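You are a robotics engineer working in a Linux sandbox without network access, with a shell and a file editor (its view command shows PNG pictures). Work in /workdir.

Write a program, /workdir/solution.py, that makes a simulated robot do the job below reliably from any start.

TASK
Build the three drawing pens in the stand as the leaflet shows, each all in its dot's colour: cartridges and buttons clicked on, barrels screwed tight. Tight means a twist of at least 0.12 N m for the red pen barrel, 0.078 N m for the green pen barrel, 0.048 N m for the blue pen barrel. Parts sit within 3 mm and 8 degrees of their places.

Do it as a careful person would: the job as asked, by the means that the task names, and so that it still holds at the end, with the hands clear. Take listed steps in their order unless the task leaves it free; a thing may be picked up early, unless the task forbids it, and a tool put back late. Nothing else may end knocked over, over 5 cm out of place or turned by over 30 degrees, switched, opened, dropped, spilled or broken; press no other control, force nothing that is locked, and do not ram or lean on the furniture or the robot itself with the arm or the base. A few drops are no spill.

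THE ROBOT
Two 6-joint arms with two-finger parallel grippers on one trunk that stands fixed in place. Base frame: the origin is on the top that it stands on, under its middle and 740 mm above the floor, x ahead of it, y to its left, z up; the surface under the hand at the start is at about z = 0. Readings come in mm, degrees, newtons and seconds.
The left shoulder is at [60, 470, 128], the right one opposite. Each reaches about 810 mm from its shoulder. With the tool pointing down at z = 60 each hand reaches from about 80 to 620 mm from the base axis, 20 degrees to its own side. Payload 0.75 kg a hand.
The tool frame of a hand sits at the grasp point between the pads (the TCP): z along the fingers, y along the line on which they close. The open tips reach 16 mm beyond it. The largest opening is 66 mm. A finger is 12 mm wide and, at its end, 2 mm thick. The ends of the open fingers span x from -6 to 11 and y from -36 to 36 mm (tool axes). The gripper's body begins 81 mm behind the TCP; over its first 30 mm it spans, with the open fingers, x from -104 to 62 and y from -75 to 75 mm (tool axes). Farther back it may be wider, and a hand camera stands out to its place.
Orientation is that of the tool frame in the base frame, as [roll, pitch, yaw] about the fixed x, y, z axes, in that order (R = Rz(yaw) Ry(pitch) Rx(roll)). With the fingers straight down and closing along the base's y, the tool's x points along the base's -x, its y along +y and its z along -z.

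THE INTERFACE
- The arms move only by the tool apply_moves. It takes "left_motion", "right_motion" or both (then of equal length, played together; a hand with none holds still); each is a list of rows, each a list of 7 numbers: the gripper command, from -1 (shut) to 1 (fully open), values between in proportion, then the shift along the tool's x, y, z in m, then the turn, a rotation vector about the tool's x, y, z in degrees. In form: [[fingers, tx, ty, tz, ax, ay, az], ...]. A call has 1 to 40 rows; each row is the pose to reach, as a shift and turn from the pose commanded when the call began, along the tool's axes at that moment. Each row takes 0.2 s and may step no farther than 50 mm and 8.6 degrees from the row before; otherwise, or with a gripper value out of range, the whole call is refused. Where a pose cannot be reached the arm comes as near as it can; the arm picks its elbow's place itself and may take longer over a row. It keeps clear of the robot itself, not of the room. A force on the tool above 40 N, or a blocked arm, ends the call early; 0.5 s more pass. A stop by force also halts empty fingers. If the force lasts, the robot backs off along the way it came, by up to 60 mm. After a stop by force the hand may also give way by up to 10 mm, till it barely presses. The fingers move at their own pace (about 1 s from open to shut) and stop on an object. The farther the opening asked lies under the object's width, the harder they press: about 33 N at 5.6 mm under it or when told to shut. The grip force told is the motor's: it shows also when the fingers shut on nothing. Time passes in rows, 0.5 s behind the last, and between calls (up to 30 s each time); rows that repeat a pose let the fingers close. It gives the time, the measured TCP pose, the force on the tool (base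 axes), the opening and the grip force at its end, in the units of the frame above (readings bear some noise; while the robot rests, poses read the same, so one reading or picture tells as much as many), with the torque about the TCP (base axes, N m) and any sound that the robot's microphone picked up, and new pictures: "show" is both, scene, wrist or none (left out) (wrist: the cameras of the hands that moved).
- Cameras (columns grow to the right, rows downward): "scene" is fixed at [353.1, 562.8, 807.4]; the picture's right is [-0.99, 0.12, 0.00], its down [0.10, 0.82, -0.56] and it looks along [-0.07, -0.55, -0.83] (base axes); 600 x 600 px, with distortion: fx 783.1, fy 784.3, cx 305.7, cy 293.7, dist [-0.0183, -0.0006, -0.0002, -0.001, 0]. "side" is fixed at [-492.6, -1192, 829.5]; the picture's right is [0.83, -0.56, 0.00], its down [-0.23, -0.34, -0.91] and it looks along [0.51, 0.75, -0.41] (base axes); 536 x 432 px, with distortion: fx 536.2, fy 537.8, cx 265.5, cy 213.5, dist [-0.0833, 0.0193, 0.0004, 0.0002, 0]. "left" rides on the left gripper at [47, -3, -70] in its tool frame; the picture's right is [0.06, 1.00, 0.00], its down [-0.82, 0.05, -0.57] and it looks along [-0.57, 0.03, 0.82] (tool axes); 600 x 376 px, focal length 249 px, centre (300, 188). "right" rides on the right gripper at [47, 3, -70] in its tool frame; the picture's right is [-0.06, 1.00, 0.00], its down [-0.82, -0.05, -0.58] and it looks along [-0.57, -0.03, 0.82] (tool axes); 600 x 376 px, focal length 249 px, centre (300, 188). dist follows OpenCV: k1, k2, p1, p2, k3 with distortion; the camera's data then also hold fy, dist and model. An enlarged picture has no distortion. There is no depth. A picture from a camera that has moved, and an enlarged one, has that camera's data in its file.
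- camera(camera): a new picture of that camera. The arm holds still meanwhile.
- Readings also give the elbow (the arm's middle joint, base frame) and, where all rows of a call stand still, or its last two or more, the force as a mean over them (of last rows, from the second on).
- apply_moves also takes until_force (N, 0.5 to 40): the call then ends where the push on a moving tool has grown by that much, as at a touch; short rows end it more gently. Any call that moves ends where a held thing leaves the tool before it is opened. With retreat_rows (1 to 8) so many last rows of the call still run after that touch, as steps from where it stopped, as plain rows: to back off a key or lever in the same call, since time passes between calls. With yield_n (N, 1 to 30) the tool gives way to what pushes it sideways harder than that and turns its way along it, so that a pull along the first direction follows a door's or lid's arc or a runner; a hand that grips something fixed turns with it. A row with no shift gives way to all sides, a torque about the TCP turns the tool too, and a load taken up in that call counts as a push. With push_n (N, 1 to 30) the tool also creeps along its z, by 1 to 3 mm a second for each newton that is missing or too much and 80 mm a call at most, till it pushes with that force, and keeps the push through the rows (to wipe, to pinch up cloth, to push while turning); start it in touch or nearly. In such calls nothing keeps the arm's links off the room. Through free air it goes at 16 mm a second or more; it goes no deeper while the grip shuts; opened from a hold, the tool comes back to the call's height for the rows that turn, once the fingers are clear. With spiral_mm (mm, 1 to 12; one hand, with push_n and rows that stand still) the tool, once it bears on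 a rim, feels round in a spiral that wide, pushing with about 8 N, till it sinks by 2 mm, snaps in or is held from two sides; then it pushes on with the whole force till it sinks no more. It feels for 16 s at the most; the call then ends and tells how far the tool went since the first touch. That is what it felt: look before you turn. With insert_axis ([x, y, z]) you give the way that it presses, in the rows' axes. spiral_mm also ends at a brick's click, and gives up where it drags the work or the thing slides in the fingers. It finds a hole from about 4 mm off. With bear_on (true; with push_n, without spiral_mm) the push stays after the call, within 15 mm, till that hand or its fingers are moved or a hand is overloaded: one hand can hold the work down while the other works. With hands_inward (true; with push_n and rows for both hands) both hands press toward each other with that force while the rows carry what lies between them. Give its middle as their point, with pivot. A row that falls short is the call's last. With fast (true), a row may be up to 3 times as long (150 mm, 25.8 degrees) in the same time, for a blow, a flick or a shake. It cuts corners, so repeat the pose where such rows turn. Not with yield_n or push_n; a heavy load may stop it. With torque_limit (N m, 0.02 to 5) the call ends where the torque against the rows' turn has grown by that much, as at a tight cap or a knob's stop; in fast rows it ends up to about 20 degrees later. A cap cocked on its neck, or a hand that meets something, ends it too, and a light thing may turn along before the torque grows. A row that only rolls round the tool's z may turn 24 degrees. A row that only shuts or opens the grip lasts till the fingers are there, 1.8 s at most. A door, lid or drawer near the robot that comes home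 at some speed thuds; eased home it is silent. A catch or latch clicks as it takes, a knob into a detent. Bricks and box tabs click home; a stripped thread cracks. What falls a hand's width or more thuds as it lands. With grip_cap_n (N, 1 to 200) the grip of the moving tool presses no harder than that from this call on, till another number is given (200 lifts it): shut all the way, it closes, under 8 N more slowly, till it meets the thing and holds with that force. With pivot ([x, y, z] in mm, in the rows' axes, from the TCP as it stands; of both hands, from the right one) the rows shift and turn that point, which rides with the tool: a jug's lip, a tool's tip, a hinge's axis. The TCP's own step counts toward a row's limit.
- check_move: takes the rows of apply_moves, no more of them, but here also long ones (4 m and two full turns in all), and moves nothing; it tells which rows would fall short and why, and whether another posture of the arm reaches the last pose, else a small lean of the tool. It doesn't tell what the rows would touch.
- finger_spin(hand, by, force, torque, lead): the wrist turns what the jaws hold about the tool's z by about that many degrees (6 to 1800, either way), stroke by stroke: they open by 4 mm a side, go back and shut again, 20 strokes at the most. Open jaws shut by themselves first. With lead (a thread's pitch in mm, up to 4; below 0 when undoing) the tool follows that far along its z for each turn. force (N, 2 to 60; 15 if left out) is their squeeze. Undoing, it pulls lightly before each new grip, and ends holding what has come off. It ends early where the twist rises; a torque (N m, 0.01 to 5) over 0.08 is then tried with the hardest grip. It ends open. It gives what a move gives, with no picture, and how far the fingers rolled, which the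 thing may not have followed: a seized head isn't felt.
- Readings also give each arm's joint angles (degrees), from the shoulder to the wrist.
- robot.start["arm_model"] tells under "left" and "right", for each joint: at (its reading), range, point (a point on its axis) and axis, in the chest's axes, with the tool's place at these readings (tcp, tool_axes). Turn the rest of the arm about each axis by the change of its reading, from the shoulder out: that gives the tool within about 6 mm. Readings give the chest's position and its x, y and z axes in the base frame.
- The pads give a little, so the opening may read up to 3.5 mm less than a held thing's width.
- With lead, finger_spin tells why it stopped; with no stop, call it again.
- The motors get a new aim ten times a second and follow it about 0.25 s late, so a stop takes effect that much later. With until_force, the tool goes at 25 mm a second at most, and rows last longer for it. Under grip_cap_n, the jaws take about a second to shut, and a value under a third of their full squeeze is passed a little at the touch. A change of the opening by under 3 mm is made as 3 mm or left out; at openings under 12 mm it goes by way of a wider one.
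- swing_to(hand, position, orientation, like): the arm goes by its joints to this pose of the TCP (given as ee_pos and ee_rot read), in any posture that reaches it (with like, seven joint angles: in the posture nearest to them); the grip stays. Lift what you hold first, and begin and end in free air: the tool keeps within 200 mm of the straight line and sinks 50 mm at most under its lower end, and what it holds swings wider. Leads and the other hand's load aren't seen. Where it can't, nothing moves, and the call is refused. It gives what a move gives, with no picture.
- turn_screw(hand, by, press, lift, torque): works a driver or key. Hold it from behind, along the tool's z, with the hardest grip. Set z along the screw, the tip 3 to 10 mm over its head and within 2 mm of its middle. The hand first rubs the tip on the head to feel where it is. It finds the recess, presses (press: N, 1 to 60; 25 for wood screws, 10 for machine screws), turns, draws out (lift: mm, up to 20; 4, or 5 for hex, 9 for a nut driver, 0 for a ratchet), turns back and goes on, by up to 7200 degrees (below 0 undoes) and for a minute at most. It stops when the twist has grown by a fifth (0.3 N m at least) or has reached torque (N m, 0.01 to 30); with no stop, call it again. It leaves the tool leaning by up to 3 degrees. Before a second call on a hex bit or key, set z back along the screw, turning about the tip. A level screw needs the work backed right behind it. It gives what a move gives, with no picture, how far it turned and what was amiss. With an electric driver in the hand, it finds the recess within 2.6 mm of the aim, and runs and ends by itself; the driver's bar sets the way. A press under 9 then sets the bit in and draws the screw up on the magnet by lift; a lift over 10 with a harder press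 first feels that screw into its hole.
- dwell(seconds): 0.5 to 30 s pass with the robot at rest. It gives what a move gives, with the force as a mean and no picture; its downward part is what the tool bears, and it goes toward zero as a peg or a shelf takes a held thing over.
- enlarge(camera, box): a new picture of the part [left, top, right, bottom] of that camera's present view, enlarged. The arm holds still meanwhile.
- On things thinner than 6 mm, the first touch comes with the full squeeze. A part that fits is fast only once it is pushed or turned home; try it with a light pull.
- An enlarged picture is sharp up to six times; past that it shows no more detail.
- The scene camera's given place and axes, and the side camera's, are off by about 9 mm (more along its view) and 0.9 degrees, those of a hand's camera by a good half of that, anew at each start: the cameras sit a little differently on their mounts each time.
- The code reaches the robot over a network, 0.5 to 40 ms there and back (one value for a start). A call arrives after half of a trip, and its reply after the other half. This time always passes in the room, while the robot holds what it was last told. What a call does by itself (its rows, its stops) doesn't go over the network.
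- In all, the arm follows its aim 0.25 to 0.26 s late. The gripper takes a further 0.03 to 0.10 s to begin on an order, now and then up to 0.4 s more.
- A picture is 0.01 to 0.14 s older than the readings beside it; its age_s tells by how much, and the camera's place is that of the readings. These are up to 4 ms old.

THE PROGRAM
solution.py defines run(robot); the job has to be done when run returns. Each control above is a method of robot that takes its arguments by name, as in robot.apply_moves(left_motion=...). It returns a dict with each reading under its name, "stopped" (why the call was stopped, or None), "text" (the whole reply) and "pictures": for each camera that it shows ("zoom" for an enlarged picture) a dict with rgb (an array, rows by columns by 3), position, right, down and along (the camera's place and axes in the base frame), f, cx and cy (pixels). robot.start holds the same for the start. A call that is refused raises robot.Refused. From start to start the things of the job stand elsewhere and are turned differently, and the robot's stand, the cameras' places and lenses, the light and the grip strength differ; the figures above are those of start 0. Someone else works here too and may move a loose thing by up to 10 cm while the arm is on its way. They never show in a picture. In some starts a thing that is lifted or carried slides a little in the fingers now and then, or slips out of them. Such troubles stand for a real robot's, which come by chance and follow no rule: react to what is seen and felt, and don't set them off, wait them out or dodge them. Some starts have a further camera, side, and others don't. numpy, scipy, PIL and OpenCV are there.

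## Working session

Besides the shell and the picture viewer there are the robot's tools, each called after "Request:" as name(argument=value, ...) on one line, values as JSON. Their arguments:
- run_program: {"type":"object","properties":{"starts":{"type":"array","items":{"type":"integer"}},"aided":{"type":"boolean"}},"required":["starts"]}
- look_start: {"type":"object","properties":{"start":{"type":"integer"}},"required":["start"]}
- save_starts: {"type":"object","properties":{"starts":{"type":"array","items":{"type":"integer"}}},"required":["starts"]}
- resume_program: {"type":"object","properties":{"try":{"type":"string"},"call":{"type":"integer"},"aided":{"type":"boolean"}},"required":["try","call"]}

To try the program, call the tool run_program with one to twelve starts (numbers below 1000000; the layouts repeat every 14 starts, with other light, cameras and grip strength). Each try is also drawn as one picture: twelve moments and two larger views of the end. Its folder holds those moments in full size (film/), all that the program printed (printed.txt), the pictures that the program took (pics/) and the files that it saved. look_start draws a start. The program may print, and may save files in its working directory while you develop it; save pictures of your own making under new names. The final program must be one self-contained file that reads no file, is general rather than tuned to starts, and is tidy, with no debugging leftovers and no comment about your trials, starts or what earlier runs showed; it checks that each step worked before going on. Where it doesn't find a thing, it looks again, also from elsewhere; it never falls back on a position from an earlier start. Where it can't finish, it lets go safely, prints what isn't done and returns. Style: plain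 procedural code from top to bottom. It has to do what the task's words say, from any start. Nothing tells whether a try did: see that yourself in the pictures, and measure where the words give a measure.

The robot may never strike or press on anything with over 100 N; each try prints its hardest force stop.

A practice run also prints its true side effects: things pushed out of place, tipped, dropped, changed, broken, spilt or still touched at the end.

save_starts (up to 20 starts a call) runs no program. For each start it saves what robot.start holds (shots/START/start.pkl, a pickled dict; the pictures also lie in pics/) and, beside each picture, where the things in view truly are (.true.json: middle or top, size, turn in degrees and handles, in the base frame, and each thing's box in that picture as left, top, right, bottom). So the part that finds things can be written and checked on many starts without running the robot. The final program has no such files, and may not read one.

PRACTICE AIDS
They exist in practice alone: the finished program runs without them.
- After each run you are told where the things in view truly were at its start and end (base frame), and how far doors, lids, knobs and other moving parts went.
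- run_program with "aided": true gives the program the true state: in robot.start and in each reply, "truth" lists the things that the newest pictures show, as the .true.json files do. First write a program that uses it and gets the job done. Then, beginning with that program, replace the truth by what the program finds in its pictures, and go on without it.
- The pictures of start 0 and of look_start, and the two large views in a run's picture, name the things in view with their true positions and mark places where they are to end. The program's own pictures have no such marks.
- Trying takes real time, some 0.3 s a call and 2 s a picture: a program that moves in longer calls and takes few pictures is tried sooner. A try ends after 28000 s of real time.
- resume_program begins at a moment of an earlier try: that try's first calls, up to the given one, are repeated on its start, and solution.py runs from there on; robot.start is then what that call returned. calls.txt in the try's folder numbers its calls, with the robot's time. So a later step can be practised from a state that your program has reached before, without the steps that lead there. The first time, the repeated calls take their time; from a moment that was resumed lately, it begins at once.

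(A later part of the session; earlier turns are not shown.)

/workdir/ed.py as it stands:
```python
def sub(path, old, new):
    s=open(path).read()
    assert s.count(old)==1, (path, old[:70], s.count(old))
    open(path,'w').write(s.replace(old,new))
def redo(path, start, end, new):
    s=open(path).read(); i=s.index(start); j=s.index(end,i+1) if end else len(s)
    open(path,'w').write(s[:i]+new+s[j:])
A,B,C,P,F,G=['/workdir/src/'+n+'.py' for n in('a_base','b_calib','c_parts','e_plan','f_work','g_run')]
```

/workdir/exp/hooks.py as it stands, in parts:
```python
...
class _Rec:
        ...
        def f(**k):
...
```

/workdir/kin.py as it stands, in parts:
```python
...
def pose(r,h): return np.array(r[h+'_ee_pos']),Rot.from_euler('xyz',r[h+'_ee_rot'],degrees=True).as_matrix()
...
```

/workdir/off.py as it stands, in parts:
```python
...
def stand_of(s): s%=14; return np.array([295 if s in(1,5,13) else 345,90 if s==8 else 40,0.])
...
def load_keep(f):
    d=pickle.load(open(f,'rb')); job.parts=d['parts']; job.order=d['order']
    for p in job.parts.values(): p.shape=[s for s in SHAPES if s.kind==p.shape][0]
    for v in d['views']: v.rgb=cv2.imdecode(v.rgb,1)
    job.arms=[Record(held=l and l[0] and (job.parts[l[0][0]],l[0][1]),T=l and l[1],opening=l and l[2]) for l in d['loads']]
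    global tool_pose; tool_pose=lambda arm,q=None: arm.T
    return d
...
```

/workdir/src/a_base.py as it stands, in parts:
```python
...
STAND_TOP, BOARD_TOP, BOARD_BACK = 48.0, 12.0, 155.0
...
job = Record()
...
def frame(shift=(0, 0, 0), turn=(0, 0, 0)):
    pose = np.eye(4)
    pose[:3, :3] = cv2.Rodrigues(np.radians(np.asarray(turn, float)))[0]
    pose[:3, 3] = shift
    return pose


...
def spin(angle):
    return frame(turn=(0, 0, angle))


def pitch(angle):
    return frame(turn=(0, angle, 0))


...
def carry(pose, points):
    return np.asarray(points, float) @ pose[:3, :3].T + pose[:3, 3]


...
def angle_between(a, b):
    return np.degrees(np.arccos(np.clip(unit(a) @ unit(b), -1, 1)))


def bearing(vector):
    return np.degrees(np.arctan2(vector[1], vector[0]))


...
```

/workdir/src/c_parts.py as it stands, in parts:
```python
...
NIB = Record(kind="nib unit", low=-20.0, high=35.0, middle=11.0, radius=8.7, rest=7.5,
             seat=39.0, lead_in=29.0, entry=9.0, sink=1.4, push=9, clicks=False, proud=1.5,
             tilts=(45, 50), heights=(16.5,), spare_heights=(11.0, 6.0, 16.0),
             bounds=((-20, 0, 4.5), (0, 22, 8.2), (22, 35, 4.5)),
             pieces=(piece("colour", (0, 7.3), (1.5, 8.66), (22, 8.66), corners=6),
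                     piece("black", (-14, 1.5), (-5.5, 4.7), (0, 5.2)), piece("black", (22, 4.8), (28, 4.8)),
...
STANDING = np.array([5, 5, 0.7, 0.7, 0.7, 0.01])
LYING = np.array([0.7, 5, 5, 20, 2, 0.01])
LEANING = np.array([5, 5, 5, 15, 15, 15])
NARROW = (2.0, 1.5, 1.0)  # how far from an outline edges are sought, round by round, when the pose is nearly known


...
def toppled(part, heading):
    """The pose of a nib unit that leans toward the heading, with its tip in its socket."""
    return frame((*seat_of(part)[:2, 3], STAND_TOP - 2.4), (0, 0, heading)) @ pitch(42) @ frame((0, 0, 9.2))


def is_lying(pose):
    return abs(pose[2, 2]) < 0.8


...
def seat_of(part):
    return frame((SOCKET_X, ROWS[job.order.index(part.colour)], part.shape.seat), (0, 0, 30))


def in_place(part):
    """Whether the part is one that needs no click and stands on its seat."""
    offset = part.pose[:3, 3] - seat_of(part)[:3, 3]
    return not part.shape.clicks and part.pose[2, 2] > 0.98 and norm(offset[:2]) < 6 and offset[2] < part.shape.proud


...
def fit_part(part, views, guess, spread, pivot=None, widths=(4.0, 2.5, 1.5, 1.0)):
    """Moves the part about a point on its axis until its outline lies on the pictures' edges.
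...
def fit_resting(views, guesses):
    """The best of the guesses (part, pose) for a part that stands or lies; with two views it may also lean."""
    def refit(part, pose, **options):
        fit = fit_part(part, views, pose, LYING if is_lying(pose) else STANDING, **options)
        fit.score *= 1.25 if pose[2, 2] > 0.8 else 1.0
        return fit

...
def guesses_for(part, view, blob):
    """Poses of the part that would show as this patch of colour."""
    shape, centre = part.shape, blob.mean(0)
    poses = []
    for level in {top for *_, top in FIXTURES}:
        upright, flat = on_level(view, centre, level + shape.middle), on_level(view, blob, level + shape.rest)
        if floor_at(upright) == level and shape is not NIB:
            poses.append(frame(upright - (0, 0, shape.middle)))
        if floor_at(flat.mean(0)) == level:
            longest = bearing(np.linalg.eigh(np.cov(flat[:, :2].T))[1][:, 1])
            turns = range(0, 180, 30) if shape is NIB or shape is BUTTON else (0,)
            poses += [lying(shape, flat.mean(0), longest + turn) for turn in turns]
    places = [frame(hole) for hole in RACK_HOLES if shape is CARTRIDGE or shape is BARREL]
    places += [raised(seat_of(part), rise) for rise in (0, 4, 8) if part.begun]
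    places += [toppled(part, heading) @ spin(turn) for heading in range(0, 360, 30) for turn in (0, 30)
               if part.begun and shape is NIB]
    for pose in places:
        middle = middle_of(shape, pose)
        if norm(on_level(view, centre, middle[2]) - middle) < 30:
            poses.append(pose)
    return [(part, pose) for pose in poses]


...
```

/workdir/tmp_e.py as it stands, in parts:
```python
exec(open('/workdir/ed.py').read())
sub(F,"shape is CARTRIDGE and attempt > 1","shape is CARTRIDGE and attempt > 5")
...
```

```bash
cd /workdir && for s in 112 114; do echo == $s; grep -v '^   \[' runs/042_start$s/log.txt | grep -n -A200 'BEGIN' | cut -c1-200 | head -90; done
```

```text
== 112
16:[81 t270] BEGIN red nib unit
17-[81 t270] plan red nib unit left shift merit -2.0 tilt 90 q [-68.  21. 101.   2.  57.  71.] cpu 0.7
18-[85 t283]   rest red nib unit o [111.7  36.3  19.1] mid [101.   34.1  19. ] ax [-56.1 -11.6] head -168 sc 187 sh [0.84 0.89] shift [-0.  -0.1  0.3  0.8]
19-[91 t290] picked 15.9
20-[98 t302] put down [-111.57   57.07   19.5 ]
21-[98 t302] plan red nib unit left build merit -1.6 tilt 45 q [-36.  40.  73. -38.  88. -58.] cpu 0.0
22-[102 t312]   rest red nib unit o [-110.1   57.3   19.5] mid [-118.5   50.1   19.6] ax [-43.6 -37.2] head -140 sc 73 sh [0.8] shift [-0.  0.]
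23-[108 t320] picked 15.9
24-[112 t334]   post [ 0.02  0.96 -0.29] dist 149 cpu 0.4
25-[115 t335]   hand red nib unit o [11.3 59.9 86.2] mid [11.1 59.9 97.2] ax [-1.1 -0. ] head -179 sc 149 sh [0.87 0.85] shift [-0.   0.1  0.1 -0. ] cut [ 1.   0.2  0.   0.2 -0.5  0. ] open 15.9
26-[116 t337] RELEASE red nib unit 1.9 16
27-[119 t341] SETBACK in finish the red nib unit left the fingers
28-[119 t341] clear hand right
29-[121 t344] clear hand left
30:[124 t348] BEGIN green nib unit
31-[124 t348] plan green nib unit left shift merit -2.2 tilt 120 q [-58.  27.  97. -33.  57. 102.] cpu 0.6
32-[128 t361]   rest green nib unit o [113.8 -13.6  19.9] mid [121.8 -21.2  19.5] ax [ 41.4 -39.6] head -44 sc 30 sh [0.17 0.86] shift [ 0.  -0.  -1.9  0.8]
33-[128 t361]   rest green nib unit o [ 89.5 -78.7  19.5] mid [ 92.5 -68.1  19.6] ax [15.6 55.1] head 74 sc 11 sh [0.5] shift [-0.  0.] cut
34-[130 t364]   rest green nib unit o [ 84.8 -78.1  19.3] mid [ 90.2 -68.5  19.5] ax [28.2 49.9] head 60 sc 100 sh [0.83] shift [0. 0.]
35-[130 t364] plan green nib unit right shift merit -2.0 tilt 105 q [  62.   45.   59.   20.   78. -101.] cpu 0.7
36-[135 t380]   rest green nib unit o [ 85.  -77.8  19.7] mid [ 90.5 -68.2  19.7] ax [28.8 49.5] head 60 sc 206 sh [0.86 0.86] shift [-0.   0.  -0.4 -0.3]
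37-[147 t392] picked 15.9
38-[153 t403] put down [-84.66  -3.76  19.5 ]
39-[153 t403] plan green nib unit right build merit -1.7 tilt 45 q [  68.   30.   91.  -49.   34. -102.] cpu 0.0
40-[157 t414]   rest green nib unit o [-87.3  -2.4  19.3] mid [-97.7   1.2  19.5] ax [-54.1  18.8] head 161 sc 72 sh [0.78] shift [0. 0.]
41-[166 t424] picked 15.9
42-[171 t442]   post [ 0.12 -0.95 -0.29] dist 190 cpu 0.7
43-[174 t443]   hand green nib unit o [ 8.   0.3 87.5] mid [ 8.2  0.3 98.5] ax [0.9 0.1] head 5 sc 130 sh [0.82 0.85] shift [ 0.  -0.  -0.1 -0. ] cut [ 1.  -0.1 -0.1 -0.  -1.   0.4] open 15.9
44-[175 t445] RELEASE green nib unit 3.6 26
45-[178 t449] SETBACK in finish the green nib unit left the fingers
46-[178 t449] clear hand left
47-[180 t452] clear hand right
48:[183 t456] BEGIN blue nib unit
49-[183 t456] plan blue nib unit left build merit -2.1 tilt 45 q [-50.  28.  95. -54.  32. -99.] cpu 0.0
50-[190 t480]   rest blue nib unit o [-104.8  151.2   19.6] mid [-106.2  140.3   19.7] ax [ -7.7 -56.8] head -98 sc 173 sh [0.73 0.89] shift [ 0.  -0.   0.1 -0. ]
51-[196 t488] picked 15.9
52-[201 t505]   post [ 0.84  0.46 -0.28] dist 147 cpu 0.7
53-[204 t505]   hand blue nib unit o [  7.1 -58.   81. ] mid [  7.2 -58.   92. ] ax [0.2 0. ] head 3 sc 137 sh [0.83 0.84] shift [0.3 0.1 0.  0. ] [ 0.6 -0.3 -0.2  0.1  0.1  0.1] open 15.9
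54-[205 t507] RELEASE blue nib unit 3.7 21
55-[208 t512] SETBACK in finish the blue nib unit left the fingers
56-[208 t512] clear hand right
57-[210 t514] clear hand left
58:[213 t518] BEGIN red nib unit
59-[217 t531]   rest red nib unit o [11.6 61.4 39. ] mid [11.7 61.4 50. ] ax [ 0.5 -0.2] head -21 sc 11 sh [0.47] shift [ 0. -0.]
60-[218 t531]   rest green nib unit o [ 8.5 -1.4 43. ] mid [ 8.5 -1.4 54. ] ax [ 0.1 -0. ] head -20 sc 13 sh [0.53] shift [ 0. -0.]
61-[219 t531]   rest blue nib unit o [  9.8 -56.7  43. ] mid [  9.8 -56.7  54. ] ax [-0.1  0.3] head 107 sc 23 sh [0.58] shift [ 0. -0.]
62-[222 t537]   rest red nib unit o [ 0.7 52.8 55.3] mid [ 9.3 59.7 55.4] ax [44.8 35.7] head 39 sc 12 sh [0.45] shift [-0.  0.]
63-[223 t537]   rest green nib unit o [ 9.  -2.9 46.9] mid [ 8.9 -3.  57.9] ax [-0.4 -0.2] head -152 sc 5 sh [0.34] shift [ 0. -0.]
64-[224 t537]   rest blue nib unit o [  7.3 -59.8  46.9] mid [  7.3 -59.8  57.9] ax [-0.1  0.3] head 113 sc 15 sh [0.63] shift [-0. -0.] cut
65-[227 t546]   rest red nib unit o [12.4 57.5 43.2] mid [12.5 57.5 54.2] ax [ 0.2 -0.1] head -32 sc 59 sh [0.81] shift [ 0. -0.]
66-[228 t546]   rest green nib unit o [ 8.6 -0.2 47.3] mid [ 8.7 -0.2 58.3] ax [ 0.7 -0. ] head -4 sc 29 sh [0.59] shift [-0.  0.]
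67-[229 t546]   rest blue nib unit o [ 18.8 -69.7  55.7] mid [ 10.9 -62.   55.7] ax [-41.2  39.8] head 136 sc 24 sh [0.57] shift [-0.  0.]
68-[240 t595]   rest green nib unit o [ 9.1  2.2 39. ] mid [ 9.1  2.2 50. ] ax [0.1 0.1] head 26 sc 8 sh [0.6] shift [-0.  0.] cut
69-[241 t595]   rest blue nib unit o [ 10.  -60.9  46.9] mid [ 10.1 -60.9  57.9] ax [ 0.6 -0. ] head -1 sc 12 sh [0.46] shift [0. 0.]
70-[248 t630]   rest blue nib unit o [  7.6 -60.4  47.1] mid [  7.7 -60.4  58.1] ax [0.8 0. ] head 0 sc 15 sh [0.58] shift [0. 0.] cut
71-[253 t648]   rest green nib unit o [ 8.5  0.7 46.8] mid [ 8.5  0.8 57.8] ax [0.  0.5] head 87 sc 9 sh [0.38] shift [ 0. -0.]
72-[254 t648]   rest blue nib unit o [ 10.3 -59.6  43. ] mid [ 10.3 -59.6  54. ] ax [0.2 0.3] head 55 sc 7 sh [0.36] shift [-0. -0.]
73-[271 t708]   rest green nib unit o [10.5  1.7 39. ] mid [10.5  1.7 50. ] ax [ 0.1 -0. ] head -23 sc 8 sh [0.41] shift [-0.  0.]
74-[272 t708]   rest blue nib unit o [  7.8 -60.7  47.1] mid [  7.7 -60.7  58.1] ax [-0.6  0.3] head 155 sc 16 sh [0.46] shift [-0.  0.]
75-[275 t723] searched, missing ['green nib unit', 'blue nib unit']
76-[275 t723] plan red nib unit left build merit -4.6 tilt 50 q [-73.  35.  86.  52.  77.  58.] cpu 0.0
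77-[279 t734]   rest red nib unit o [ 7.  60.7 47.1] mid [ 8.9 59.5 57.9] ax [10.  -6.3] head -32 sc 153 sh [0.87 0.85] shift [ 0.  -0.   0.1 -0.7]
78-[279 t734] plan red nib unit left build merit -4.6 tilt 50 q [-73.  35.  86.  52.  77.  58.] cpu 0.0
79-[282 t739]   rest red nib unit o [ 7.2 60.5 46.8] mid [ 9.1 59.3 57.6] ax [10.2 -6.4] head -32 sc 177 sh [0.83 0.85] shift [-0.   0.   0.1 -0.7]
80-[290 t749] picked 15.9
81-[294 t759]   post [-0.24  0.93 -0.28] dist 239 cpu 0.4
82-[297 t760]   hand red nib unit o [ 8.5 58.  87. ] mid [ 8.4 58.1 98. ] ax [-0.3  0.7] head 113 sc 142 sh [0.9  0.95] shift [ 0.2 -0.   0.   0. ] cut [ 0.4 -0.3 -0.3 -0.2  0.2 -0.7] open 15.9
83-[301 t765]   peck IN n 4 [-0.3  0.5  5. ] [-0.1 -1.3]
84-[305 t768]   press False n 4 [-0.5  0.4  0.4] [-0.2 -0.3]
85-[311 t773]   pen red nib unit o [ 7.9 60.5 38.9] mid [ 7.9 60.5 49.9] ax [-0.2 -0.1] head -138 sc 106 sh [0.81 0.85] shift [ 0.3 -0.1 -0.   0. ] [1.0, 0.3]
86-[311 t773]   inspect -0.1
87-[311 t773] DONE red nib unit
88:[311 t773] BEGIN green nib unit
89-[316 t792]   rest green nib unit o [10.7  1.  38.9] mid [10.7  1.  49.9] ax [ 0.  -0.1] head -89 sc 23 sh [0.63] shift [0. 0.]
90-[317 t792]   rest blue nib unit o [  9.1 -55.8  43. ] mid [  9.1 -55.8  54. ] ax [0.3 0.3] head 48 sc 16 sh [0.54] shift [ 0. -0.]
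91-[320 t798]   rest green nib unit o [ 4.4  4.6 49.2] mid [ 8.  11.5 57. ] ax [18.6 36.2] head 63 sc 6 sh [0.66] shift [0. 0.] cut
92-[321 t798]   rest blue nib unit o [ 12.4 -68.7  55.3] mid [  7.9 -58.7  55.2] ax [-23.1  52.4] head 114 sc 8 sh [0.41] shift [ 0. -0.]
93-[326 t820]   rest green nib unit o [23.3 10.5 66. ] mid [17.5  5.3 58.3] ax [-30.3 -27.2] head -138 sc 7 sh [0.4] shift [0. 0.]
94-[327 t820]   rest blue nib unit o [  8.3 -59.1  42.8] mid [  8.4 -59.1  53.8] ax [ 0.9 -0.1] head -9 sc 32 sh [0.6] shift [0. 0.]
95-[340 t877]   rest green nib unit o [12.4  0.8 39.1] mid [12.3  0.9 50. ] ax [-0.4  0.1] head 165 sc 7 sh [0.36] shift [-0. -0.]
96-[350 t907]   rest green nib unit o [12.3 -3.2 43.1] mid [12.3 -3.3 54.1] ax [-0.2 -0.4] head -118 sc 24 sh [0.59] shift [0. 0.]
97-[363 t958]   rest green nib unit o [ 3.8 -8.6 58.2] mid [ -0.4 -14.8  66.2] ax [-22.3 -32.5] head -124 sc 5 sh [0.34] shift [-0.  0.]
98-[364 t958]   rest blue nib unit o [  9.3 -56.4  46.9] mid [  9.6 -56.6  57.9] ax [ 1.3 -0.8] head -32 sc 39 sh [0.63] shift [ 0. -0.]
99-[370 t980]   rest green nib unit o [ 8.5  0.7 46.8] mid [ 8.6  0.8 57.8] ax [0.4 0.5] head 53 sc 8 sh [0.36] shift [-0. -0.]
100-[371 t980]   rest blue nib unit o [  9.8 -62.8  39. ] mid [  9.9 -62.8  50. ] ax [0.3 0.1] head 13 sc 9 sh [0.51] shift [-0. -0.] cut
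101-[371 t980] searched, missing ['green nib unit', 'blue nib unit']
102-[371 t980] SETBACK in finish the green nib unit is nowhere to be seen
103-[371 t980] clear hand left
104-[372 t983] clear hand right
105:[373 t984] BEGIN blue nib unit
== 114
16:[75 t247] BEGIN red nib unit
17-[75 t247] plan red nib unit left build merit -3.4 tilt 50 q [-70.  35.  85.  49.  81.  56.] cpu 0.0
18-[78 t253]   rest red nib unit o [91.1 98.1 19.5] mid [ 85.6 107.6  19.5] ax [-28.4  49.8] head 120 sc 212 sh [0.87 0.9 ] shift [-0.   0.1  0.3 -0.3]
19-[86 t262] picked 15.8
20-[90 t277]   post [-0.26  0.93 -0.27] dist 241 cpu 0.3
21-[93 t278]   hand red nib unit o [ 8.1 60.  83.7] mid [ 8.2 60.1 94.7] ax [0.4 0.4] head 40 sc 122 sh [0.85 0.9 ] shift [ 0.3 -0.1  0.   0. ] cut [ 0.8 -0.3  0.8 -0.2 -0.5  0.3] open 15.8
22-[94 t280] RELEASE red nib unit 2.4 20
23-[97 t284] SETBACK in finish the red nib unit left the fingers
24-[97 t284] clear hand right
25-[99 t286] clear hand left
26:[102 t290] BEGIN green nib unit
27-[102 t290] plan green nib unit left shift merit -2.2 tilt 60 q [ -76.   39.   74.   25.   84. -128.] cpu 0.8
28-[106 t305]   rest green nib unit o [104.4 -54.4  19. ] mid [ 97.4 -46.   19.4] ax [-36.3  44.3] head 129 sc 185 sh [0.84 0.84] shift [-0.1  0.   0.8 -0.1]
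29-[112 t312] picked 16.0
30-[118 t323] put down [-86.57   7.07  19.5 ]
31-[118 t323] plan green nib unit left build merit -1.6 tilt 45 q [-71.  44.  66.  43.  86.  65.] cpu 0.0
32-[121 t325]   rest green nib unit o [-86.4   6.2  19.6] mid [-94.8  -0.9  19.8] ax [-43.9 -36.9] head -140 sc 69 sh [0.77] shift [-0. -0.]
33-[127 t332] picked 15.8
34-[133 t354]   post [-0.62  0.75 -0.25] dist 192 cpu 0.5
35-[136 t355]   hand green nib unit o [ 7.   1.  84.2] mid [ 7.1  1.1 95.2] ax [0.5 0.1] head 17 sc 107 sh [0.87 0.72] shift [0. 0. 0. 0.] cut [ 0.9 -0.  -0.2  0.1 -0.6 -0.8] open 15.8
36-[137 t357] RELEASE green nib unit 2.2 14
37-[140 t360] SETBACK in finish the green nib unit left the fingers
38-[140 t360] clear hand right
39-[142 t363] clear hand left
40:[145 t367] BEGIN blue nib unit
41-[145 t367] plan blue nib unit left shift merit -3.0 tilt 120 q [-78.  23. 103.  32.  36. 113.] cpu 0.7
42-[150 t384]   rest blue nib unit o [ 11.9 244.6  19.3] mid [ 14.1 255.4  19.5] ax [11.5 56.1] head 78 sc 232 sh [0.93 0.86] shift [ 0.  -0.  -0.5  0.4]
43-[156 t391] picked 15.8
44-[163 t404] put down [-128.43  -42.93   19.5 ]
45-[163 t404] plan blue nib unit right build merit -1.6 tilt 45 q [ 74.  49.  57. -47.  88. -70.] cpu 0.0
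46-[170 t428]   rest blue nib unit o [-127.5  -43.4   19.3] mid [-119.   -50.4   19.4] ax [ 44.1 -36.6] head -40 sc 62 sh [0.75] shift [0. 0.]
47-[176 t434] picked 15.8
48-[182 t452]   post [-0.59 -0.77 -0.25] dist 189 cpu 0.5
49-[185 t453]   hand blue nib unit o [  6.4 -59.4  84.7] mid [  6.5 -59.4  95.7] ax [0.7 0.1] head 5 sc 105 sh [0.81 0.77] shift [ 0.  -0.4 -0.1 -0. ] cut [ 1.   0.  -0.1  0.3 -0.6  2.2] open 15.8
50-[186 t454] RELEASE blue nib unit 3.4 27
51-[189 t458] SETBACK in finish the blue nib unit left the fingers
52-[189 t458] clear hand left
53-[191 t461] clear hand right
54:[194 t464] BEGIN red nib unit
55-[200 t486]   rest red nib unit o [ 7.3 57.1 42.7] mid [ 7.4 57.1 53.7] ax [ 0.1 -0.2] head -59 sc 66 sh [0.82] shift [0. 0.]
56-[201 t486]   rest green nib unit o [ 7.7  0.1 38.9] mid [ 7.7  0.1 49.9] ax [ 0.4 -0.3] head -36 sc 49 sh [0.78] shift [-0.  0.]
57-[202 t486]   rest blue nib unit o [ 12.  -56.7  42.9] mid [ 12.  -56.7  53.9] ax [0.  0.2] head 79 sc 23 sh [0.59] shift [ 0. -0.]
58-[205 t492]   rest blue nib unit o [  9.6 -62.4  39.1] mid [  9.7 -62.4  50.1] ax [0.3 0. ] head 0 sc 15 sh [0.49] shift [0. 0.]
59-[208 t497]   rest blue nib unit o [ 11.9 -56.9  46.8] mid [ 11.9 -56.7  57.8] ax [0.2 0.7] head 73 sc 17 sh [0.51] shift [0. 0.]
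60-[213 t512]   rest blue nib unit o [ 12.1 -57.   42.9] mid [ 12.1 -57.   53.9] ax [0.  0.3] head 81 sc 23 sh [0.6] shift [ 0. -0.]
61-[225 t558]   rest blue nib unit o [  7.7 -41.2  69.6] mid [  6.1 -48.6  61.7] ax [ -8.3 -38.8] head -102 sc 9 sh [0.44] shift [0. 0.]
62-[237 t600]   rest blue nib unit o [  5.9 -58.   43.8] mid [ 12.5 -61.   52.1] ax [ 34.4 -15.9] head -25 sc 9 sh [0.45] shift [0. 0.]
63-[244 t624]   rest blue nib unit o [  8.6 -57.8  46.9] mid [  8.5 -57.7  57.9] ax [-0.2  0.3] head 120 sc 9 sh [0.4] shift [-0.  0.]
64-[244 t624] searched, missing ['blue nib unit']
65-[244 t624] plan red nib unit left build merit -4.6 tilt 50 q [-33.  44.  69. -45.  96. -59.] cpu 0.0
66-[248 t639]   rest red nib unit o [ 7.6 60.1 38.9] mid [ 7.7 60.  49.9] ax [ 0.2 -0.1] head -25 sc 135 sh [0.84 0.82] shift [ 0.  -0.  -0.1 -0.1]
67-[248 t639] DONE red nib unit
68:[248 t639] BEGIN green nib unit
69-[248 t639] DONE green nib unit
70:[248 t639] BEGIN blue nib unit
71-[251 t646]   rest blue nib unit o [ 13.9 -58.1  39. ] mid [ 13.9 -58.1  50. ] ax [0.1 0.1] head 41 sc 13 sh [0.51] shift [ 0. -0.]
72-[255 t652]   rest blue nib unit o [ 12.2 -57.   43. ] mid [ 12.2 -57.   54. ] ax [0. 0.] head 56 sc 22 sh [0.71] shift [-0.  0.] cut
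73-[258 t659]   rest blue nib unit o [ 11.5 -58.1  42.9] mid [ 11.5 -58.   53.9] ax [-0.   0.1] head 104 sc 6 sh [0.31] shift [-0. -0.]
74-[263 t674]   rest blue nib unit o [  7.6 -60.   47.1] mid [  7.7 -59.8  58.1] ax [0.8 0.8] head 43 sc 19 sh [0.54] shift [-0. -0.] cut
75-[278 t723]   rest blue nib unit o [ 12.4 -58.2  39.1] mid [ 12.4 -58.1  50.1] ax [0.1 0.1] head 67 sc 10 sh [0.43] shift [-0. -0.]
76-[285 t753]   rest blue nib unit o [ 13.8 -73.5  55.4] mid [ 10.4 -63.   55.6] ax [-17.7  54.5] head 108 sc 12 sh [0.41] shift [-0.  0.]
77-[298 t800]   rest blue nib unit o [  4.1 -49.8  55.6] mid [  9.1 -59.6  55.3] ax [ 26. -51.] head -63 sc 9 sh [0.36] shift [ 0. -0.]
78-[298 t800] searched, missing ['blue nib unit']
79-[298 t800] SETBACK in finish the blue nib unit is nowhere to be seen
80-[298 t800] clear hand left
81-[299 t802] clear hand right
82:[300 t803] BEGIN blue nib unit
83-[303 t810]   rest blue nib unit o [ 11.3 -58.   47. ] mid [ 11.4 -58.   58. ] ax [0.2 0.2] head 42 sc 35 sh [0.63] shift [0. 0.]
84-[306 t816]   rest blue nib unit o [ 11.9 -56.9  46.8] mid [ 11.9 -56.7  57.8] ax [-0.2  0.5] head 114 sc 21 sh [0.54] shift [ 0. -0.]
85-[309 t821]   rest blue nib unit o [  9.5 -62.5  39. ] mid [  9.6 -62.5  50. ] ax [ 0.5 -0.1] head -8 sc 18 sh [0.51] shift [0. 0.]
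86-[321 t862]   rest blue nib unit o [ 11.  -55.8  43. ] mid [ 11.  -55.8  54. ] ax [-0.   0.2] head 94 sc 15 sh [0.53] shift [ 0. -0.]
87-[333 t913]   rest blue nib unit o [  3.5 -49.7  55.7] mid [  8.7 -59.4  55.4] ax [ 27.1 -50.5] head -62 sc 8 sh [0.34] shift [-0.  0.]
88-[349 t972] searched, missing ['blue nib unit']
89-[349 t972] SETBACK in finish the blue nib unit is nowhere to be seen
90-[349 t972] clear hand left
91-[350 t973] clear hand right
92:[351 t974] BEGIN blue nib unit
93-[354 t978]   rest blue nib unit o [  8.  -60.8  47.1] mid [  8.2 -60.8  58.1] ax [ 0.6 -0.1] head -9 sc 13 sh [0.47] shift [0. 0.]
94-[360 t1000]   rest blue nib unit o [ 11.9 -56.7  46.8] mid [ 11.9 -56.6  57.8] ax [0.1 0.5] head 83 sc 19 sh [0.53] shift [0. 0.]
95-[363 t1005]   rest blue nib unit o [  9.5 -62.5  39. ] mid [  9.6 -62.5  50. ] ax [ 0.5 -0.1] head -12 sc 18 sh [0.5] shift [-0.  0.]
96-[375 t1048]   rest blue nib unit o [ 10.8 -60.5  47. ] mid [ 10.7 -60.5  58. ] ax [-0.1  0.3] head 112 sc 14 sh [0.47] shift [ 0. -0.]
97-[387 t1097]   rest blue nib unit o [  3.9 -49.8  55.7] mid [  8.8 -59.6  55.3] ax [ 25.8 -51.1] head -63 sc 7 sh [0.33] shift [-0. -0.]
98-[403 t1157] searched, missing ['blue nib unit']
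99-[403 t1157] SETBACK in finish the blue nib unit is nowhere to be seen
100-[403 t1157] clear hand left
101-[404 t1158] clear hand right
102:[405 t1159] BEGIN blue nib unit
103-[408 t1163]   rest blue nib unit o [  8.1 -60.8  47. ] mid [  8.2 -60.8  58. ] ax [ 0.5 -0.1] head -14 sc 12 sh [0.46] shift [0. 0.]
104-[414 t1185]   rest blue nib unit o [ 12.  -56.7  46.9] mid [ 12.  -56.7  57.9] ax [0.  0.3] head 87 sc 19 sh [0.53] shift [0. 0.]
105-[425 t1218]   rest blue nib unit o [  9.2 -55.3  39.1] mid [  9.2 -55.3  50.1] ax [-0.2  0. ] head 168 sc 17 sh [0.56] shift [-0. -0.]
```

```bash
cd /workdir && cp -r src src_v5 && cat lib.py | head -20 && nproc && python3 - <<'EOF'
exec(open('/workdir/ed.py').read())
sub(C,'''LEANING = np.array([5, 5, 5, 15, 15, 15])
''','''LEANING = np.array([5, 5, 5, 15, 15, 15])
CAUGHT = np.array([2, 2, 1.5, 6, 6, 15])
''')
sub(C,'''def is_lying(pose):
''','''def caught(part, heading):
    """The pose of a nib unit whose corners have caught on its socket, so that it leans a little toward the heading."""
    return frame((*seat_of(part)[:2, 3], STAND_TOP - 1.3), (0, 0, heading)) @ pitch(10)


def is_lying(pose):
''')
sub(C,'''        fit = fit_part(part, views, pose, LYING if is_lying(pose) else STANDING, **options)
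''','''        askew = part.shape is NIB and pose[2, 2] < 0.999
        fit = fit_part(part, views, pose, LYING if is_lying(pose) else CAUGHT if askew else STANDING, **options)
''')
sub(C,'''    places += [toppled(part, heading) @ spin(turn) for heading in range(0, 360, 30) for turn in (0, 30)
               if part.begun and shape is NIB]
''','''    if part.begun and shape is NIB:
        places += [way(part, heading) @ spin(turn)
                   for way, heading, turn in itertools.product((toppled, caught), range(0, 360, 30), (0, 30))]
''')
EOF
cat > tmp_t.py <<'EOF'
exec(open('/workdir/off.py').read())
import multiprocessing as mp
def one(f):
    d=load_keep(f); s=int(f.split('start')[1].split('/')[0]); job.stand=frame(stand_of(s))
    g=[(job.parts[k],p) for k,p in d['guesses']]
    parts={id(p):p for p,q in g if p.shape is NIB and p.begun and norm(q[:3,3]-seat_of(p)[:3,3])<0.01}
    if not parts: return None
    part=list(parts.values())[0]; t0=time.time()
    old=d['out']
    g+=[(part,caught(part,h)@spin(a)) for h in range(0,360,30) for a in(0,30)]
    fit=fit_resting(d['views'],g); t=d['truth'].get(part.colour+' nib unit')
    if not hasattr(fit,'pose'): return None
    c=carry(fit.pose,(0,0,7.5)); ok=fit.whole and fit.share>.62 and fit.score>20
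    return '%s %s %s c %s tilt %.0f head %4.0f share %.2f score %3.0f %s %s| true %s tilt %s  %.1fs'%(s,f[-15:-4],part.colour[0],np.round(c,1),angle_between(fit.pose[:3,2],np.array([0,0,1.])),bearing(fit.pose[:3,2]),fit.share,fit.score,'OK' if ok else '--','INPLACE' if ok and in_place(Record(**{**part.__dict__,'pose':fit.pose})) else '',t and np.round(np.array(t['centre'])-stand_of(s)),t and t['tilt'],time.time()-t0)
fs=sorted(glob.glob('/workdir/runs/042_start*/k*_rest*.pkl'))
with mp.Pool(os.cpu_count()) as P:
    for r in P.imap(one,fs):
        if r: print(r)
EOF
OMP_NUM_THREADS=1 python3 tmp_t.py > /tmp/t1.txt; wc -l /tmp/t1.txt; grep -c OK /tmp/t1.txt; cut -c1-150 /tmp/t1.txt | head -150
```

```text
import pickle, numpy as np, types, glob, sys
np.set_printoptions(precision=2,suppress=True,linewidth=200)
for _f in sorted(glob.glob('/workdir/src/*.py')): exec(open(_f).read())
2
129 /tmp/t1.txt
115
108 k0212_rest1 r c [ 7.7 60.2 53.9] tilt 6 head -146 share 0.92 score 115 OK | true [ 8. 60. 53.] tilt 6  1.0s
108 k0213_rest1 g c [ 7.9  0.3 53.9] tilt 12 head -138 share 0.90 score 106 OK | true [ 8.  0. 54.] tilt 12  0.9s
108 k0214_rest1 b c [  8.  -59.6  46.4] tilt 0 head   79 share 0.90 score  82 OK INPLACE| true [  8. -60.  47.] tilt 0  0.9s
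108 k0217_rest1 g c [ 7.2 -0.  54.7] tilt 11 head -146 share 0.77 score  67 OK | true [ 8.  0. 54.] tilt 12  1.2s
108 k0220_rest1 g c [ 6.2  0.  53.7] tilt 10 head -110 share 0.84 score  93 OK | true [ 8.  0. 54.] tilt 12  1.0s
108 k0223_rest1 g c [ 7.6 -0.4 53.4] tilt 12 head -139 share 0.81 score  86 OK | true [ 8.  0. 54.] tilt 12  0.9s
108 k0227_rest2 r c [ 7.8 60.  53.7] tilt 6 head -145 share 0.92 score 232 OK | true [ 8. 60. 53.] tilt 6  1.6s
108 k0262_rest2 g c [ 7.5 -0.5 53.9] tilt 10 head -139 share 0.90 score 208 OK | true [ 8.  0. 54.] tilt 12  1.6s
108 k0266_rest2 g c [ 7.9  0.  53.8] tilt 12 head -137 share 0.89 score 216 OK | true [ 8.  0. 54.] tilt 12  1.9s
110 k0206_rest1 r c [ 8.1 60.2 53.4] tilt 10 head   50 share 0.81 score  82 OK | true [ 8. 60. 54.] tilt 11  1.0s
110 k0208_rest1 b c [  7.6 -59.9  53.3] tilt 2 head   64 share 0.87 score  92 OK | true [  8. -60.  47.] tilt 0  0.9s
110 k0211_rest1 r c [ 8.1 59.9 54.1] tilt 9 head   52 share 0.85 score 101 OK | true [ 8. 60. 54.] tilt 11  0.9s
110 k0214_rest1 r c [ 8.1 60.2 54.1] tilt 10 head   50 share 0.79 score  42 -- | true [ 8. 60. 54.] tilt 11  1.0s
110 k0220_rest1 r c [ 8.3 60.1 53.6] tilt 10 head   53 share 0.80 score 115 OK | true [ 8. 60. 54.] tilt 11  1.1s
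110 k0237_rest1 r c [ 8.1 59.8 53.7] tilt 12 head   52 share 0.89 score 112 OK | true [ 8. 60. 54.] tilt 11  1.0s
110 k0240_rest1 r c [ 8.1 60.  53.8] tilt 10 head   51 share 0.86 score 120 OK | true [ 8. 60. 54.] tilt 11  1.0s
110 k0250_rest2 g c [-16.9  -3.   55.4] tilt 91 head -162 share 0.82 score 162 OK | true [-17.  -3.  56.] tilt 90  2.0s
110 k0289_rest2 b c [  7.3 -59.6  49.8] tilt 0 head   73 share 0.84 score 146 OK | true [  8. -60.  47.] tilt 0  2.2s
110 k0293_rest2 b c [  6.2 -59.   53.4] tilt 0 head   69 share 0.82 score 142 OK | true [  8. -60.  47.] tilt 0  2.1s
110 k0333_rest1 r c [ 8.3 60.2 54.3] tilt 10 head   51 share 0.94 score 129 OK | true [ 8. 60. 54.] tilt 11  0.9s
110 k0337_rest2 r c [ 8.2 60.  54.1] tilt 11 head   51 share 0.95 score 237 OK | true [ 8. 60. 54.] tilt 11  1.8s
110 k0340_rest2 r c [ 8. 60. 55.] tilt 11 head   51 share 0.86 score 196 OK | true [ 8. 60. 54.] tilt 11  2.2s
111 k0228_rest1 r c [ 8.  60.9 52.9] tilt 5 head  148 share 0.85 score  72 OK | true [ 8. 60. 47.] tilt 0  0.8s
111 k0229_rest1 g c [ 8.3 -0.1 46.4] tilt 0 head   60 share 0.87 score  70 OK INPLACE| true [ 8.  0. 47.] tilt 0  0.9s
111 k0230_rest1 b c [  8.2 -60.2  46.4] tilt 0 head   54 share 0.81 score  61 OK INPLACE| true [  8. -60.  47.] tilt 0  0.9s
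111 k0233_rest2 r c [ 8.4 60.3 46.2] tilt 0 head  148 share 0.84 score 136 OK INPLACE| true [ 8. 60. 47.] tilt 0  2.2s
112 k0217_rest1 r c [ 8.5 59.4 53.7] tilt 12 head  -27 share 0.88 score 103 OK | true [ 9. 60. 53.] tilt 12  1.0s
112 k0218_rest1 g c [12.1  0.4 53. ] tilt 12 head -106 share 0.87 score  89 OK | true [ 9.  0. 54.] tilt 14  1.0s
112 k0219_rest1 b c [  9.8 -57.8  53.3] tilt 4 head   99 share 0.81 score  75 OK | true [  8. -60.  54.] tilt 12  0.9s
112 k0222_rest1 r c [ 8.2 59.2 54.1] tilt 12 head  -38 share 0.80 score  82 OK | true [ 9. 60. 53.] tilt 12  0.9s
112 k0223_rest1 g c [ 8.5 -0.3 53.6] tilt 14 head  -45 share 0.87 score 100 OK | true [ 9.  0. 54.] tilt 14  0.8s
112 k0224_rest1 b c [  7.6 -59.4  53.8] tilt 9 head   62 share 0.90 score  48 -- | true [  8. -60.  54.] tilt 12  0.8s
112 k0227_rest1 r c [ 8.5 60.1 53.4] tilt 13 head  -33 share 0.79 score  74 OK | true [ 9. 60. 53.] tilt 12  1.1s
112 k0228_rest1 g c [ 8.2  0.2 54.1] tilt 16 head  -42 share 0.88 score 105 OK | true [ 9.  0. 54.] tilt 14  0.8s
112 k0229_rest1 b c [  7.7 -59.5  53.9] tilt 12 head   58 share 0.82 score  74 OK | true [  8. -60.  54.] tilt 12  0.9s
112 k0240_rest1 g c [ 8.5 -0.6 54.2] tilt 15 head  -36 share 0.91 score  54 -- | true [ 9.  0. 54.] tilt 14  0.7s
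112 k0241_rest1 b c [  8.2 -60.3  54.6] tilt 12 head   52 share 0.85 score  91 OK | true [  8. -60.  54.] tilt 12  0.9s
112 k0248_rest1 b c [  7.9 -59.5  53.9] tilt 11 head   46 share 0.90 score  57 -- | true [  8. -60.  54.] tilt 12  0.7s
112 k0253_rest1 g c [ 9.  -0.  53.4] tilt 13 head  -44 share 0.84 score 121 OK | true [ 9.  0. 54.] tilt 14  1.0s
112 k0254_rest1 b c [  8.  -59.   53.7] tilt 11 head   56 share 0.85 score 119 OK | true [  8. -60.  54.] tilt 12  1.0s
112 k0271_rest1 g c [ 8.5 -0.5 53.8] tilt 15 head  -38 share 0.82 score  90 OK | true [ 9.  0. 54.] tilt 14  0.9s
112 k0272_rest1 b c [  7.8 -59.9  54. ] tilt 12 head   52 share 0.82 score  97 OK | true [  8. -60.  54.] tilt 12  1.0s
112 k0279_rest2 r c [ 8.5 60.1 53.3] tilt 12 head  -33 share 0.86 score 183 OK | true [ 9. 60. 53.] tilt 12  2.2s
112 k0282_rest2 r c [ 8.5 59.8 53.7] tilt 12 head  -32 share 0.85 score 181 OK | true [ 9. 60. 53.] tilt 12  2.1s
112 k0316_rest1 g c [ 8.6 -0.8 53.4] tilt 12 head  -33 share 0.80 score  69 OK | true [ 9.  0. 54.] tilt 14  0.9s
112 k0317_rest1 b c [  8.1 -59.9  54. ] tilt 12 head   58 share 0.82 score  77 OK | true [  8. -60.  54.] tilt 12  0.8s
112 k0320_rest1 g c [ 8.6 -0.6 54. ] tilt 14 head  -34 share 0.89 score  33 -- | true [ 9.  0. 54.] tilt 14  0.7s
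112 k0321_rest1 b c [  8.1 -60.3  54.4] tilt 12 head   51 share 0.88 score  97 OK | true [  8. -60.  54.] tilt 12  0.8s
112 k0326_rest1 g c [ 8.8  0.2 54. ] tilt 14 head  -40 share 0.82 score  95 OK | true [ 9.  0. 54.] tilt 14  0.9s
112 k0327_rest1 b c [  7.8 -58.8  54. ] tilt 12 head   54 share 0.90 score 134 OK | true [  8. -60.  54.] tilt 12  0.9s
112 k0340_rest1 g c [ 8.5 -0.6 54. ] tilt 14 head  -39 share 0.87 score 133 OK | true [ 9.  0. 54.] tilt 14  1.0s
112 k0350_rest1 g c [ 8.5 -0.2 54.5] tilt 13 head  -42 share 0.76 score  55 -- | true [ 9.  0. 54.] tilt 14  1.1s
112 k0363_rest1 g c [ 9.2  0.8 52.9] tilt 15 head  -45 share 0.88 score 114 OK | true [ 9.  0. 54.] tilt 14  0.9s
112 k0364_rest1 b c [  8.2 -59.2  53.6] tilt 12 head   53 share 0.91 score 139 OK | true [  8. -60.  54.] tilt 12  0.9s
112 k0370_rest1 g c [ 8.6  0.4 54.3] tilt 14 head  -41 share 0.92 score 136 OK | true [ 9.  0. 54.] tilt 14  0.9s
112 k0371_rest1 b c [  7.7 -58.9  54.3] tilt 12 head   53 share 0.86 score  81 -- | true [  8. -60.  54.] tilt 12  0.8s
112 k0377_rest1 g c [ 8.8 -0.8 53.8] tilt 12 head  -36 share 0.83 score  78 OK | true [ 9.  0. 54.] tilt 14  0.8s
112 k0378_rest1 b c [  8.2 -60.   54.3] tilt 12 head   56 share 0.86 score  88 OK | true [  8. -60.  54.] tilt 12  0.9s
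112 k0381_rest1 b c [  7.8 -59.7  53.4] tilt 12 head   53 share 0.85 score  84 OK | true [  8. -60.  54.] tilt 12  0.8s
112 k0386_rest1 b c [  7.9 -59.2  54.2] tilt 13 head   54 share 0.87 score 125 OK | true [  8. -60.  54.] tilt 12  0.9s
112 k0420_rest1 b c [  8.  -59.7  53.6] tilt 11 head   53 share 0.91 score 141 OK | true [  8. -60.  54.] tilt 12  0.9s
112 k0424_rest2 b c [  8.2 -59.5  53.1] tilt 12 head   52 share 0.88 score 208 OK | true [  8. -60.  54.] tilt 12  2.1s
112 k0427_rest2 b c [  8.1 -59.4  52.5] tilt 11 head   53 share 0.82 score 174 OK | true [  8. -60.  54.] tilt 12  2.2s
113 k0203_rest1 r c [ 7.8 59.5 53.8] tilt 13 head  -79 share 0.86 score  92 OK | true [ 8. 59. 53.] tilt 11  0.9s
113 k0204_rest1 g c [ 7.1  2.7 51.9] tilt 1 head   51 share 0.79 score  56 OK | true [ 8.  0. 47.] tilt 0  1.1s
113 k0205_rest1 b c [  7.8 -59.6  46.3] tilt 1 head   53 share 0.81 score  61 OK INPLACE| true [  8. -60.  47.] tilt 0  0.9s
113 k0209_rest1 r c [ 8.4 58.5 54.1] tilt 12 head  -78 share 0.84 score  20 -- | true [ 8. 59. 53.] tilt 11  1.0s
113 k0212_rest1 r c [ 8.3 59.1 54.1] tilt 11 head  -81 share 0.91 score 114 OK | true [ 8. 59. 53.] tilt 11  0.8s
113 k0217_rest1 r c [ 8.  59.7 53.5] tilt 12 head  -82 share 0.94 score 150 OK | true [ 8. 59. 53.] tilt 11  0.8s
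113 k0222_rest2 r c [ 7.8 59.1 53.1] tilt 11 head  -82 share 0.91 score 225 OK | true [ 8. 59. 53.] tilt 11  1.7s
113 k0228_rest2 r c [ 8.1 59.4 53.1] tilt 12 head  -82 share 0.89 score 205 OK | true [ 8. 59. 53.] tilt 11  2.0s
114 k0200_rest1 r c [ 7.4 57.1 50.2] tilt 0 head  -59 share 0.81 score  66 OK | true [ 8. 60. 47.] tilt 0  0.8s
114 k0201_rest1 g c [ 7.  -2.6 52.5] tilt 2 head  -85 share 0.76 score  51 OK | true [ 8.  0. 47.] tilt 0  1.1s
114 k0202_rest1 b c [  8.4 -59.8  54.1] tilt 15 head   40 share 0.83 score  86 OK | true [  9. -60.  53.] tilt 14  0.9s
114 k0205_rest1 b c [  8.9 -59.8  53.7] tilt 15 head   45 share 0.90 score 122 OK | true [  9. -60.  53.] tilt 14  0.9s
114 k0208_rest1 b c [ 11.2 -59.   53.1] tilt 7 head   74 share 0.81 score  73 OK | true [  9. -60.  53.] tilt 14  1.0s
114 k0213_rest1 b c [  8.9 -59.4  54.2] tilt 15 head   41 share 0.91 score  92 OK | true [  9. -60.  53.] tilt 14  0.9s
114 k0225_rest1 b c [  8.3 -58.7  54.2] tilt 14 head   41 share 0.78 score  78 OK | true [  9. -60.  53.] tilt 14  1.1s
114 k0237_rest1 b c [  9.  -60.2  54.1] tilt 15 head   40 share 0.87 score  98 OK | true [  9. -60.  53.] tilt 14  0.9s
114 k0244_rest1 b c [  8.1 -59.3  54.2] tilt 14 head   41 share 0.80 score  81 OK | true [  9. -60.  53.] tilt 14  0.9s
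114 k0248_rest2 r c [ 7.6 60.1 46.4] tilt 0 head  -25 share 0.84 score 135 OK INPLACE| true [ 8. 60. 47.] tilt 0  1.8s
114 k0251_rest1 b c [  8.8 -59.7  53.3] tilt 16 head   38 share 0.81 score  71 OK | true [  9. -60.  53.] tilt 14  1.0s
114 k0255_rest1 b c [  8.8 -59.7  54.3] tilt 15 head   37 share 0.81 score  46 -- | true [  9. -60.  53.] tilt 14  0.8s
114 k0258_rest1 b c [  8.8 -59.1  53.7] tilt 14 head   37 share 0.83 score 145 OK | true [  9. -60.  53.] tilt 14  1.1s
114 k0263_rest1 b c [  8.5 -59.5  54. ] tilt 16 head   37 share 0.88 score  67 -- | true [  9. -60.  53.] tilt 14  0.8s
114 k0278_rest1 b c [  8.7 -59.6  53.6] tilt 15 head   39 share 0.85 score 111 OK | true [  9. -60.  53.] tilt 14  1.0s
114 k0285_rest1 b c [  8.7 -59.6  53.2] tilt 15 head   40 share 0.83 score 100 OK | true [  9. -60.  53.] tilt 14  1.0s
114 k0298_rest1 b c [  8.7 -59.1  53.9] tilt 15 head   43 share 0.81 score 110 OK | true [  9. -60.  53.] tilt 14  1.0s
114 k0303_rest1 b c [  8.7 -59.6  53.9] tilt 15 head   40 share 0.85 score  90 OK | true [  9. -60.  53.] tilt 14  0.9s
114 k0306_rest1 b c [  8.8 -59.6  53.6] tilt 14 head   41 share 0.87 score 101 OK | true [  9. -60.  53.] tilt 14  1.0s
114 k0309_rest1 b c [  9.  -59.5  53.9] tilt 15 head   45 share 0.89 score 123 OK | true [  9. -60.  53.] tilt 14  0.9s
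114 k0321_rest1 b c [  8.9 -60.   53.9] tilt 15 head   40 share 0.82 score  79 OK | true [  9. -60.  53.] tilt 14  0.8s
114 k0333_rest1 b c [  8.7 -59.7  53.2] tilt 14 head   38 share 0.83 score 119 OK | true [  9. -60.  53.] tilt 14  1.0s
114 k0354_rest1 b c [  8.7 -60.1  53.4] tilt 14 head   41 share 0.80 score  78 OK | true [  9. -60.  53.] tilt 14  0.8s
114 k0360_rest1 b c [ 11.3 -58.9  53.6] tilt 7 head   77 share 0.85 score  85 OK | true [  9. -60.  53.] tilt 14  0.9s
114 k0363_rest1 b c [  8.8 -60.1  53.4] tilt 15 head   45 share 0.92 score 137 OK | true [  9. -60.  53.] tilt 14  0.9s
114 k0375_rest1 b c [  8.9 -60.   54. ] tilt 15 head   39 share 0.84 score  87 OK | true [  9. -60.  53.] tilt 14  0.9s
114 k0387_rest1 b c [  8.8 -59.7  53.2] tilt 14 head   38 share 0.83 score 119 OK | true [  9. -60.  53.] tilt 14  1.0s
114 k0408_rest1 b c [  8.8 -60.   53.4] tilt 15 head   42 share 0.83 score  88 OK | true [  9. -60.  53.] tilt 14  0.8s
114 k0414_rest1 b c [ 11.2 -58.9  53.5] tilt 7 head   74 share 0.85 score  85 OK | true [  9. -60.  53.] tilt 14  0.9s
114 k0425_rest1 b c [  8.9 -59.9  54. ] tilt 15 head   39 share 0.82 score  80 OK | true [  9. -60.  53.] tilt 14  0.8s
114 k0438_rest1 b c [  8.8 -59.7  53.1] tilt 14 head   38 share 0.82 score 115 OK | true [  9. -60.  53.] tilt 14  1.0s
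115 k0205_rest1 r c [ 5.7 58.9 52.4] tilt 2 head -153 share 0.88 score  83 OK | true [ 8. 60. 47.] tilt 0  0.8s
115 k0206_rest1 g c [ 5.7  0.2 52.5] tilt 2 head  161 share 0.88 score  80 OK | true [ 8.  0. 47.] tilt 0  0.8s
115 k0207_rest1 b c [  8.2 -60.2  46.3] tilt 0 head   44 share 0.77 score  56 OK INPLACE| true [  8. -60.  47.] tilt 0  1.1s
120 k0211_rest1 r c [ 8.4 60.1 54.2] tilt 9 head  115 share 0.91 score 112 OK | true [ 8. 60. 54.] tilt 10  0.8s
120 k0212_rest1 b c [  8.8 -59.8  53.7] tilt 11 head  -37 share 0.91 score 116 OK | true [  9. -60.  53.] tilt 11  0.8s
120 k0215_rest1 g c [ 8.   0.1 46.4] tilt 0 head -133 share 0.87 score  72 OK INPLACE| true [ 8.  0. 47.] tilt 0  0.8s
120 k0216_rest1 b c [  8.  -60.3  54. ] tilt 11 head  -39 share 0.84 score  85 OK | true [  9. -60.  53.] tilt 11  0.9s
120 k0222_rest1 r c [ 8.2 60.1 53.7] tilt 9 head  117 share 0.81 score 123 OK | true [ 8. 60. 54.] tilt 10  0.9s
120 k0223_rest1 b c [  8.1 -60.2  54. ] tilt 13 head  -37 share 0.84 score  63 -- | true [  9. -60.  53.] tilt 11  0.8s
120 k0228_rest1 r c [ 8.  60.7 54.4] tilt 9 head  113 share 0.86 score  76 -- | true [ 8. 60. 54.] tilt 10  0.8s
120 k0231_rest1 r c [ 7.8 60.4 54.3] tilt 9 head  110 share 0.89 score  86 -- | true [ 8. 60. 54.] tilt 10  0.8s
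120 k0232_rest1 b c [  8.4 -58.8  53.7] tilt 10 head  -42 share 0.91 score 119 OK | true [  9. -60.  53.] tilt 11  0.8s
120 k0235_rest1 r c [ 8.2 60.  54.1] tilt 9 head  116 share 0.84 score 135 OK | true [ 8. 60. 54.] tilt 10  1.0s
120 k0251_rest1 r c [ 8.5 61.4 52.6] tilt 9 head  117 share 0.89 score 129 OK | true [ 8. 60. 54.] tilt 10  1.0s
120 k0258_rest1 r c [ 8.1 60.3 53.8] tilt 9 head  114 share 0.80 score  96 OK | true [ 8. 60. 54.] tilt 10  0.9s
120 k0267_rest2 b c [  8.7 -60.2  53.3] tilt 11 head  -43 share 0.88 score 200 OK | true [  9. -60.  53.] tilt 11  2.0s
120 k0270_rest2 b c [  8.9 -60.1  52.9] tilt 11 head  -43 share 0.91 score 215 OK | true [  9. -60.  53.] tilt 11  1.6s
120 k0305_rest1 r c [ 8.3 60.1 54.2] tilt 10 head  117 share 0.93 score 118 OK | true [ 8. 60. 54.] tilt 10  0.8s
120 k0308_rest1 r c [ 8.3 60.2 53.9] tilt 10 head  116 share 0.92 score 114 OK | true [ 8. 60. 54.] tilt 10  0.8s
120 k0318_rest1 r c [ 8.  60.6 54.3] tilt 8 head  113 share 0.83 score  49 -- | true [ 8. 60. 54.] tilt 10  0.7s
120 k0323_rest1 r c [ 8.2 59.8 54.3] tilt 10 head  116 share 0.81 score 119 OK | true [ 8. 60. 54.] tilt 10  1.1s
120 k0333_rest1 r c [ 8.1 60.3 54. ] tilt 9 head  117 share 0.84 score 111 OK | true [ 8. 60. 54.] tilt 10  0.9s
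120 k0343_rest1 r c [ 7.9 61.  54.3] tilt 10 head  116 share 0.89 score 159 OK | true [ 8. 60. 54.] tilt 10  0.9s
120 k0346_rest1 r c [ 8.1 59.9 54.1] tilt 9 head  118 share 0.88 score 107 OK | true [ 8. 60. 54.] tilt 10  0.8s
120 k0352_rest1 r c [ 8.3 59.6 54. ] tilt 9 head  116 share 0.80 score  81 OK | true [ 8. 60. 54.] tilt 10  1.1s
120 k0356_rest2 r c [ 8.2 60.  53.5] tilt 10 head  115 share 0.88 score 202 OK | true [ 8. 60. 54.] tilt 10  1.6s
120 k0359_rest2 r c [ 8.4 60.3 53.6] tilt 10 head  116 share 0.84 score 178 OK | true [ 8. 60. 54.] tilt 10  2.0s
```

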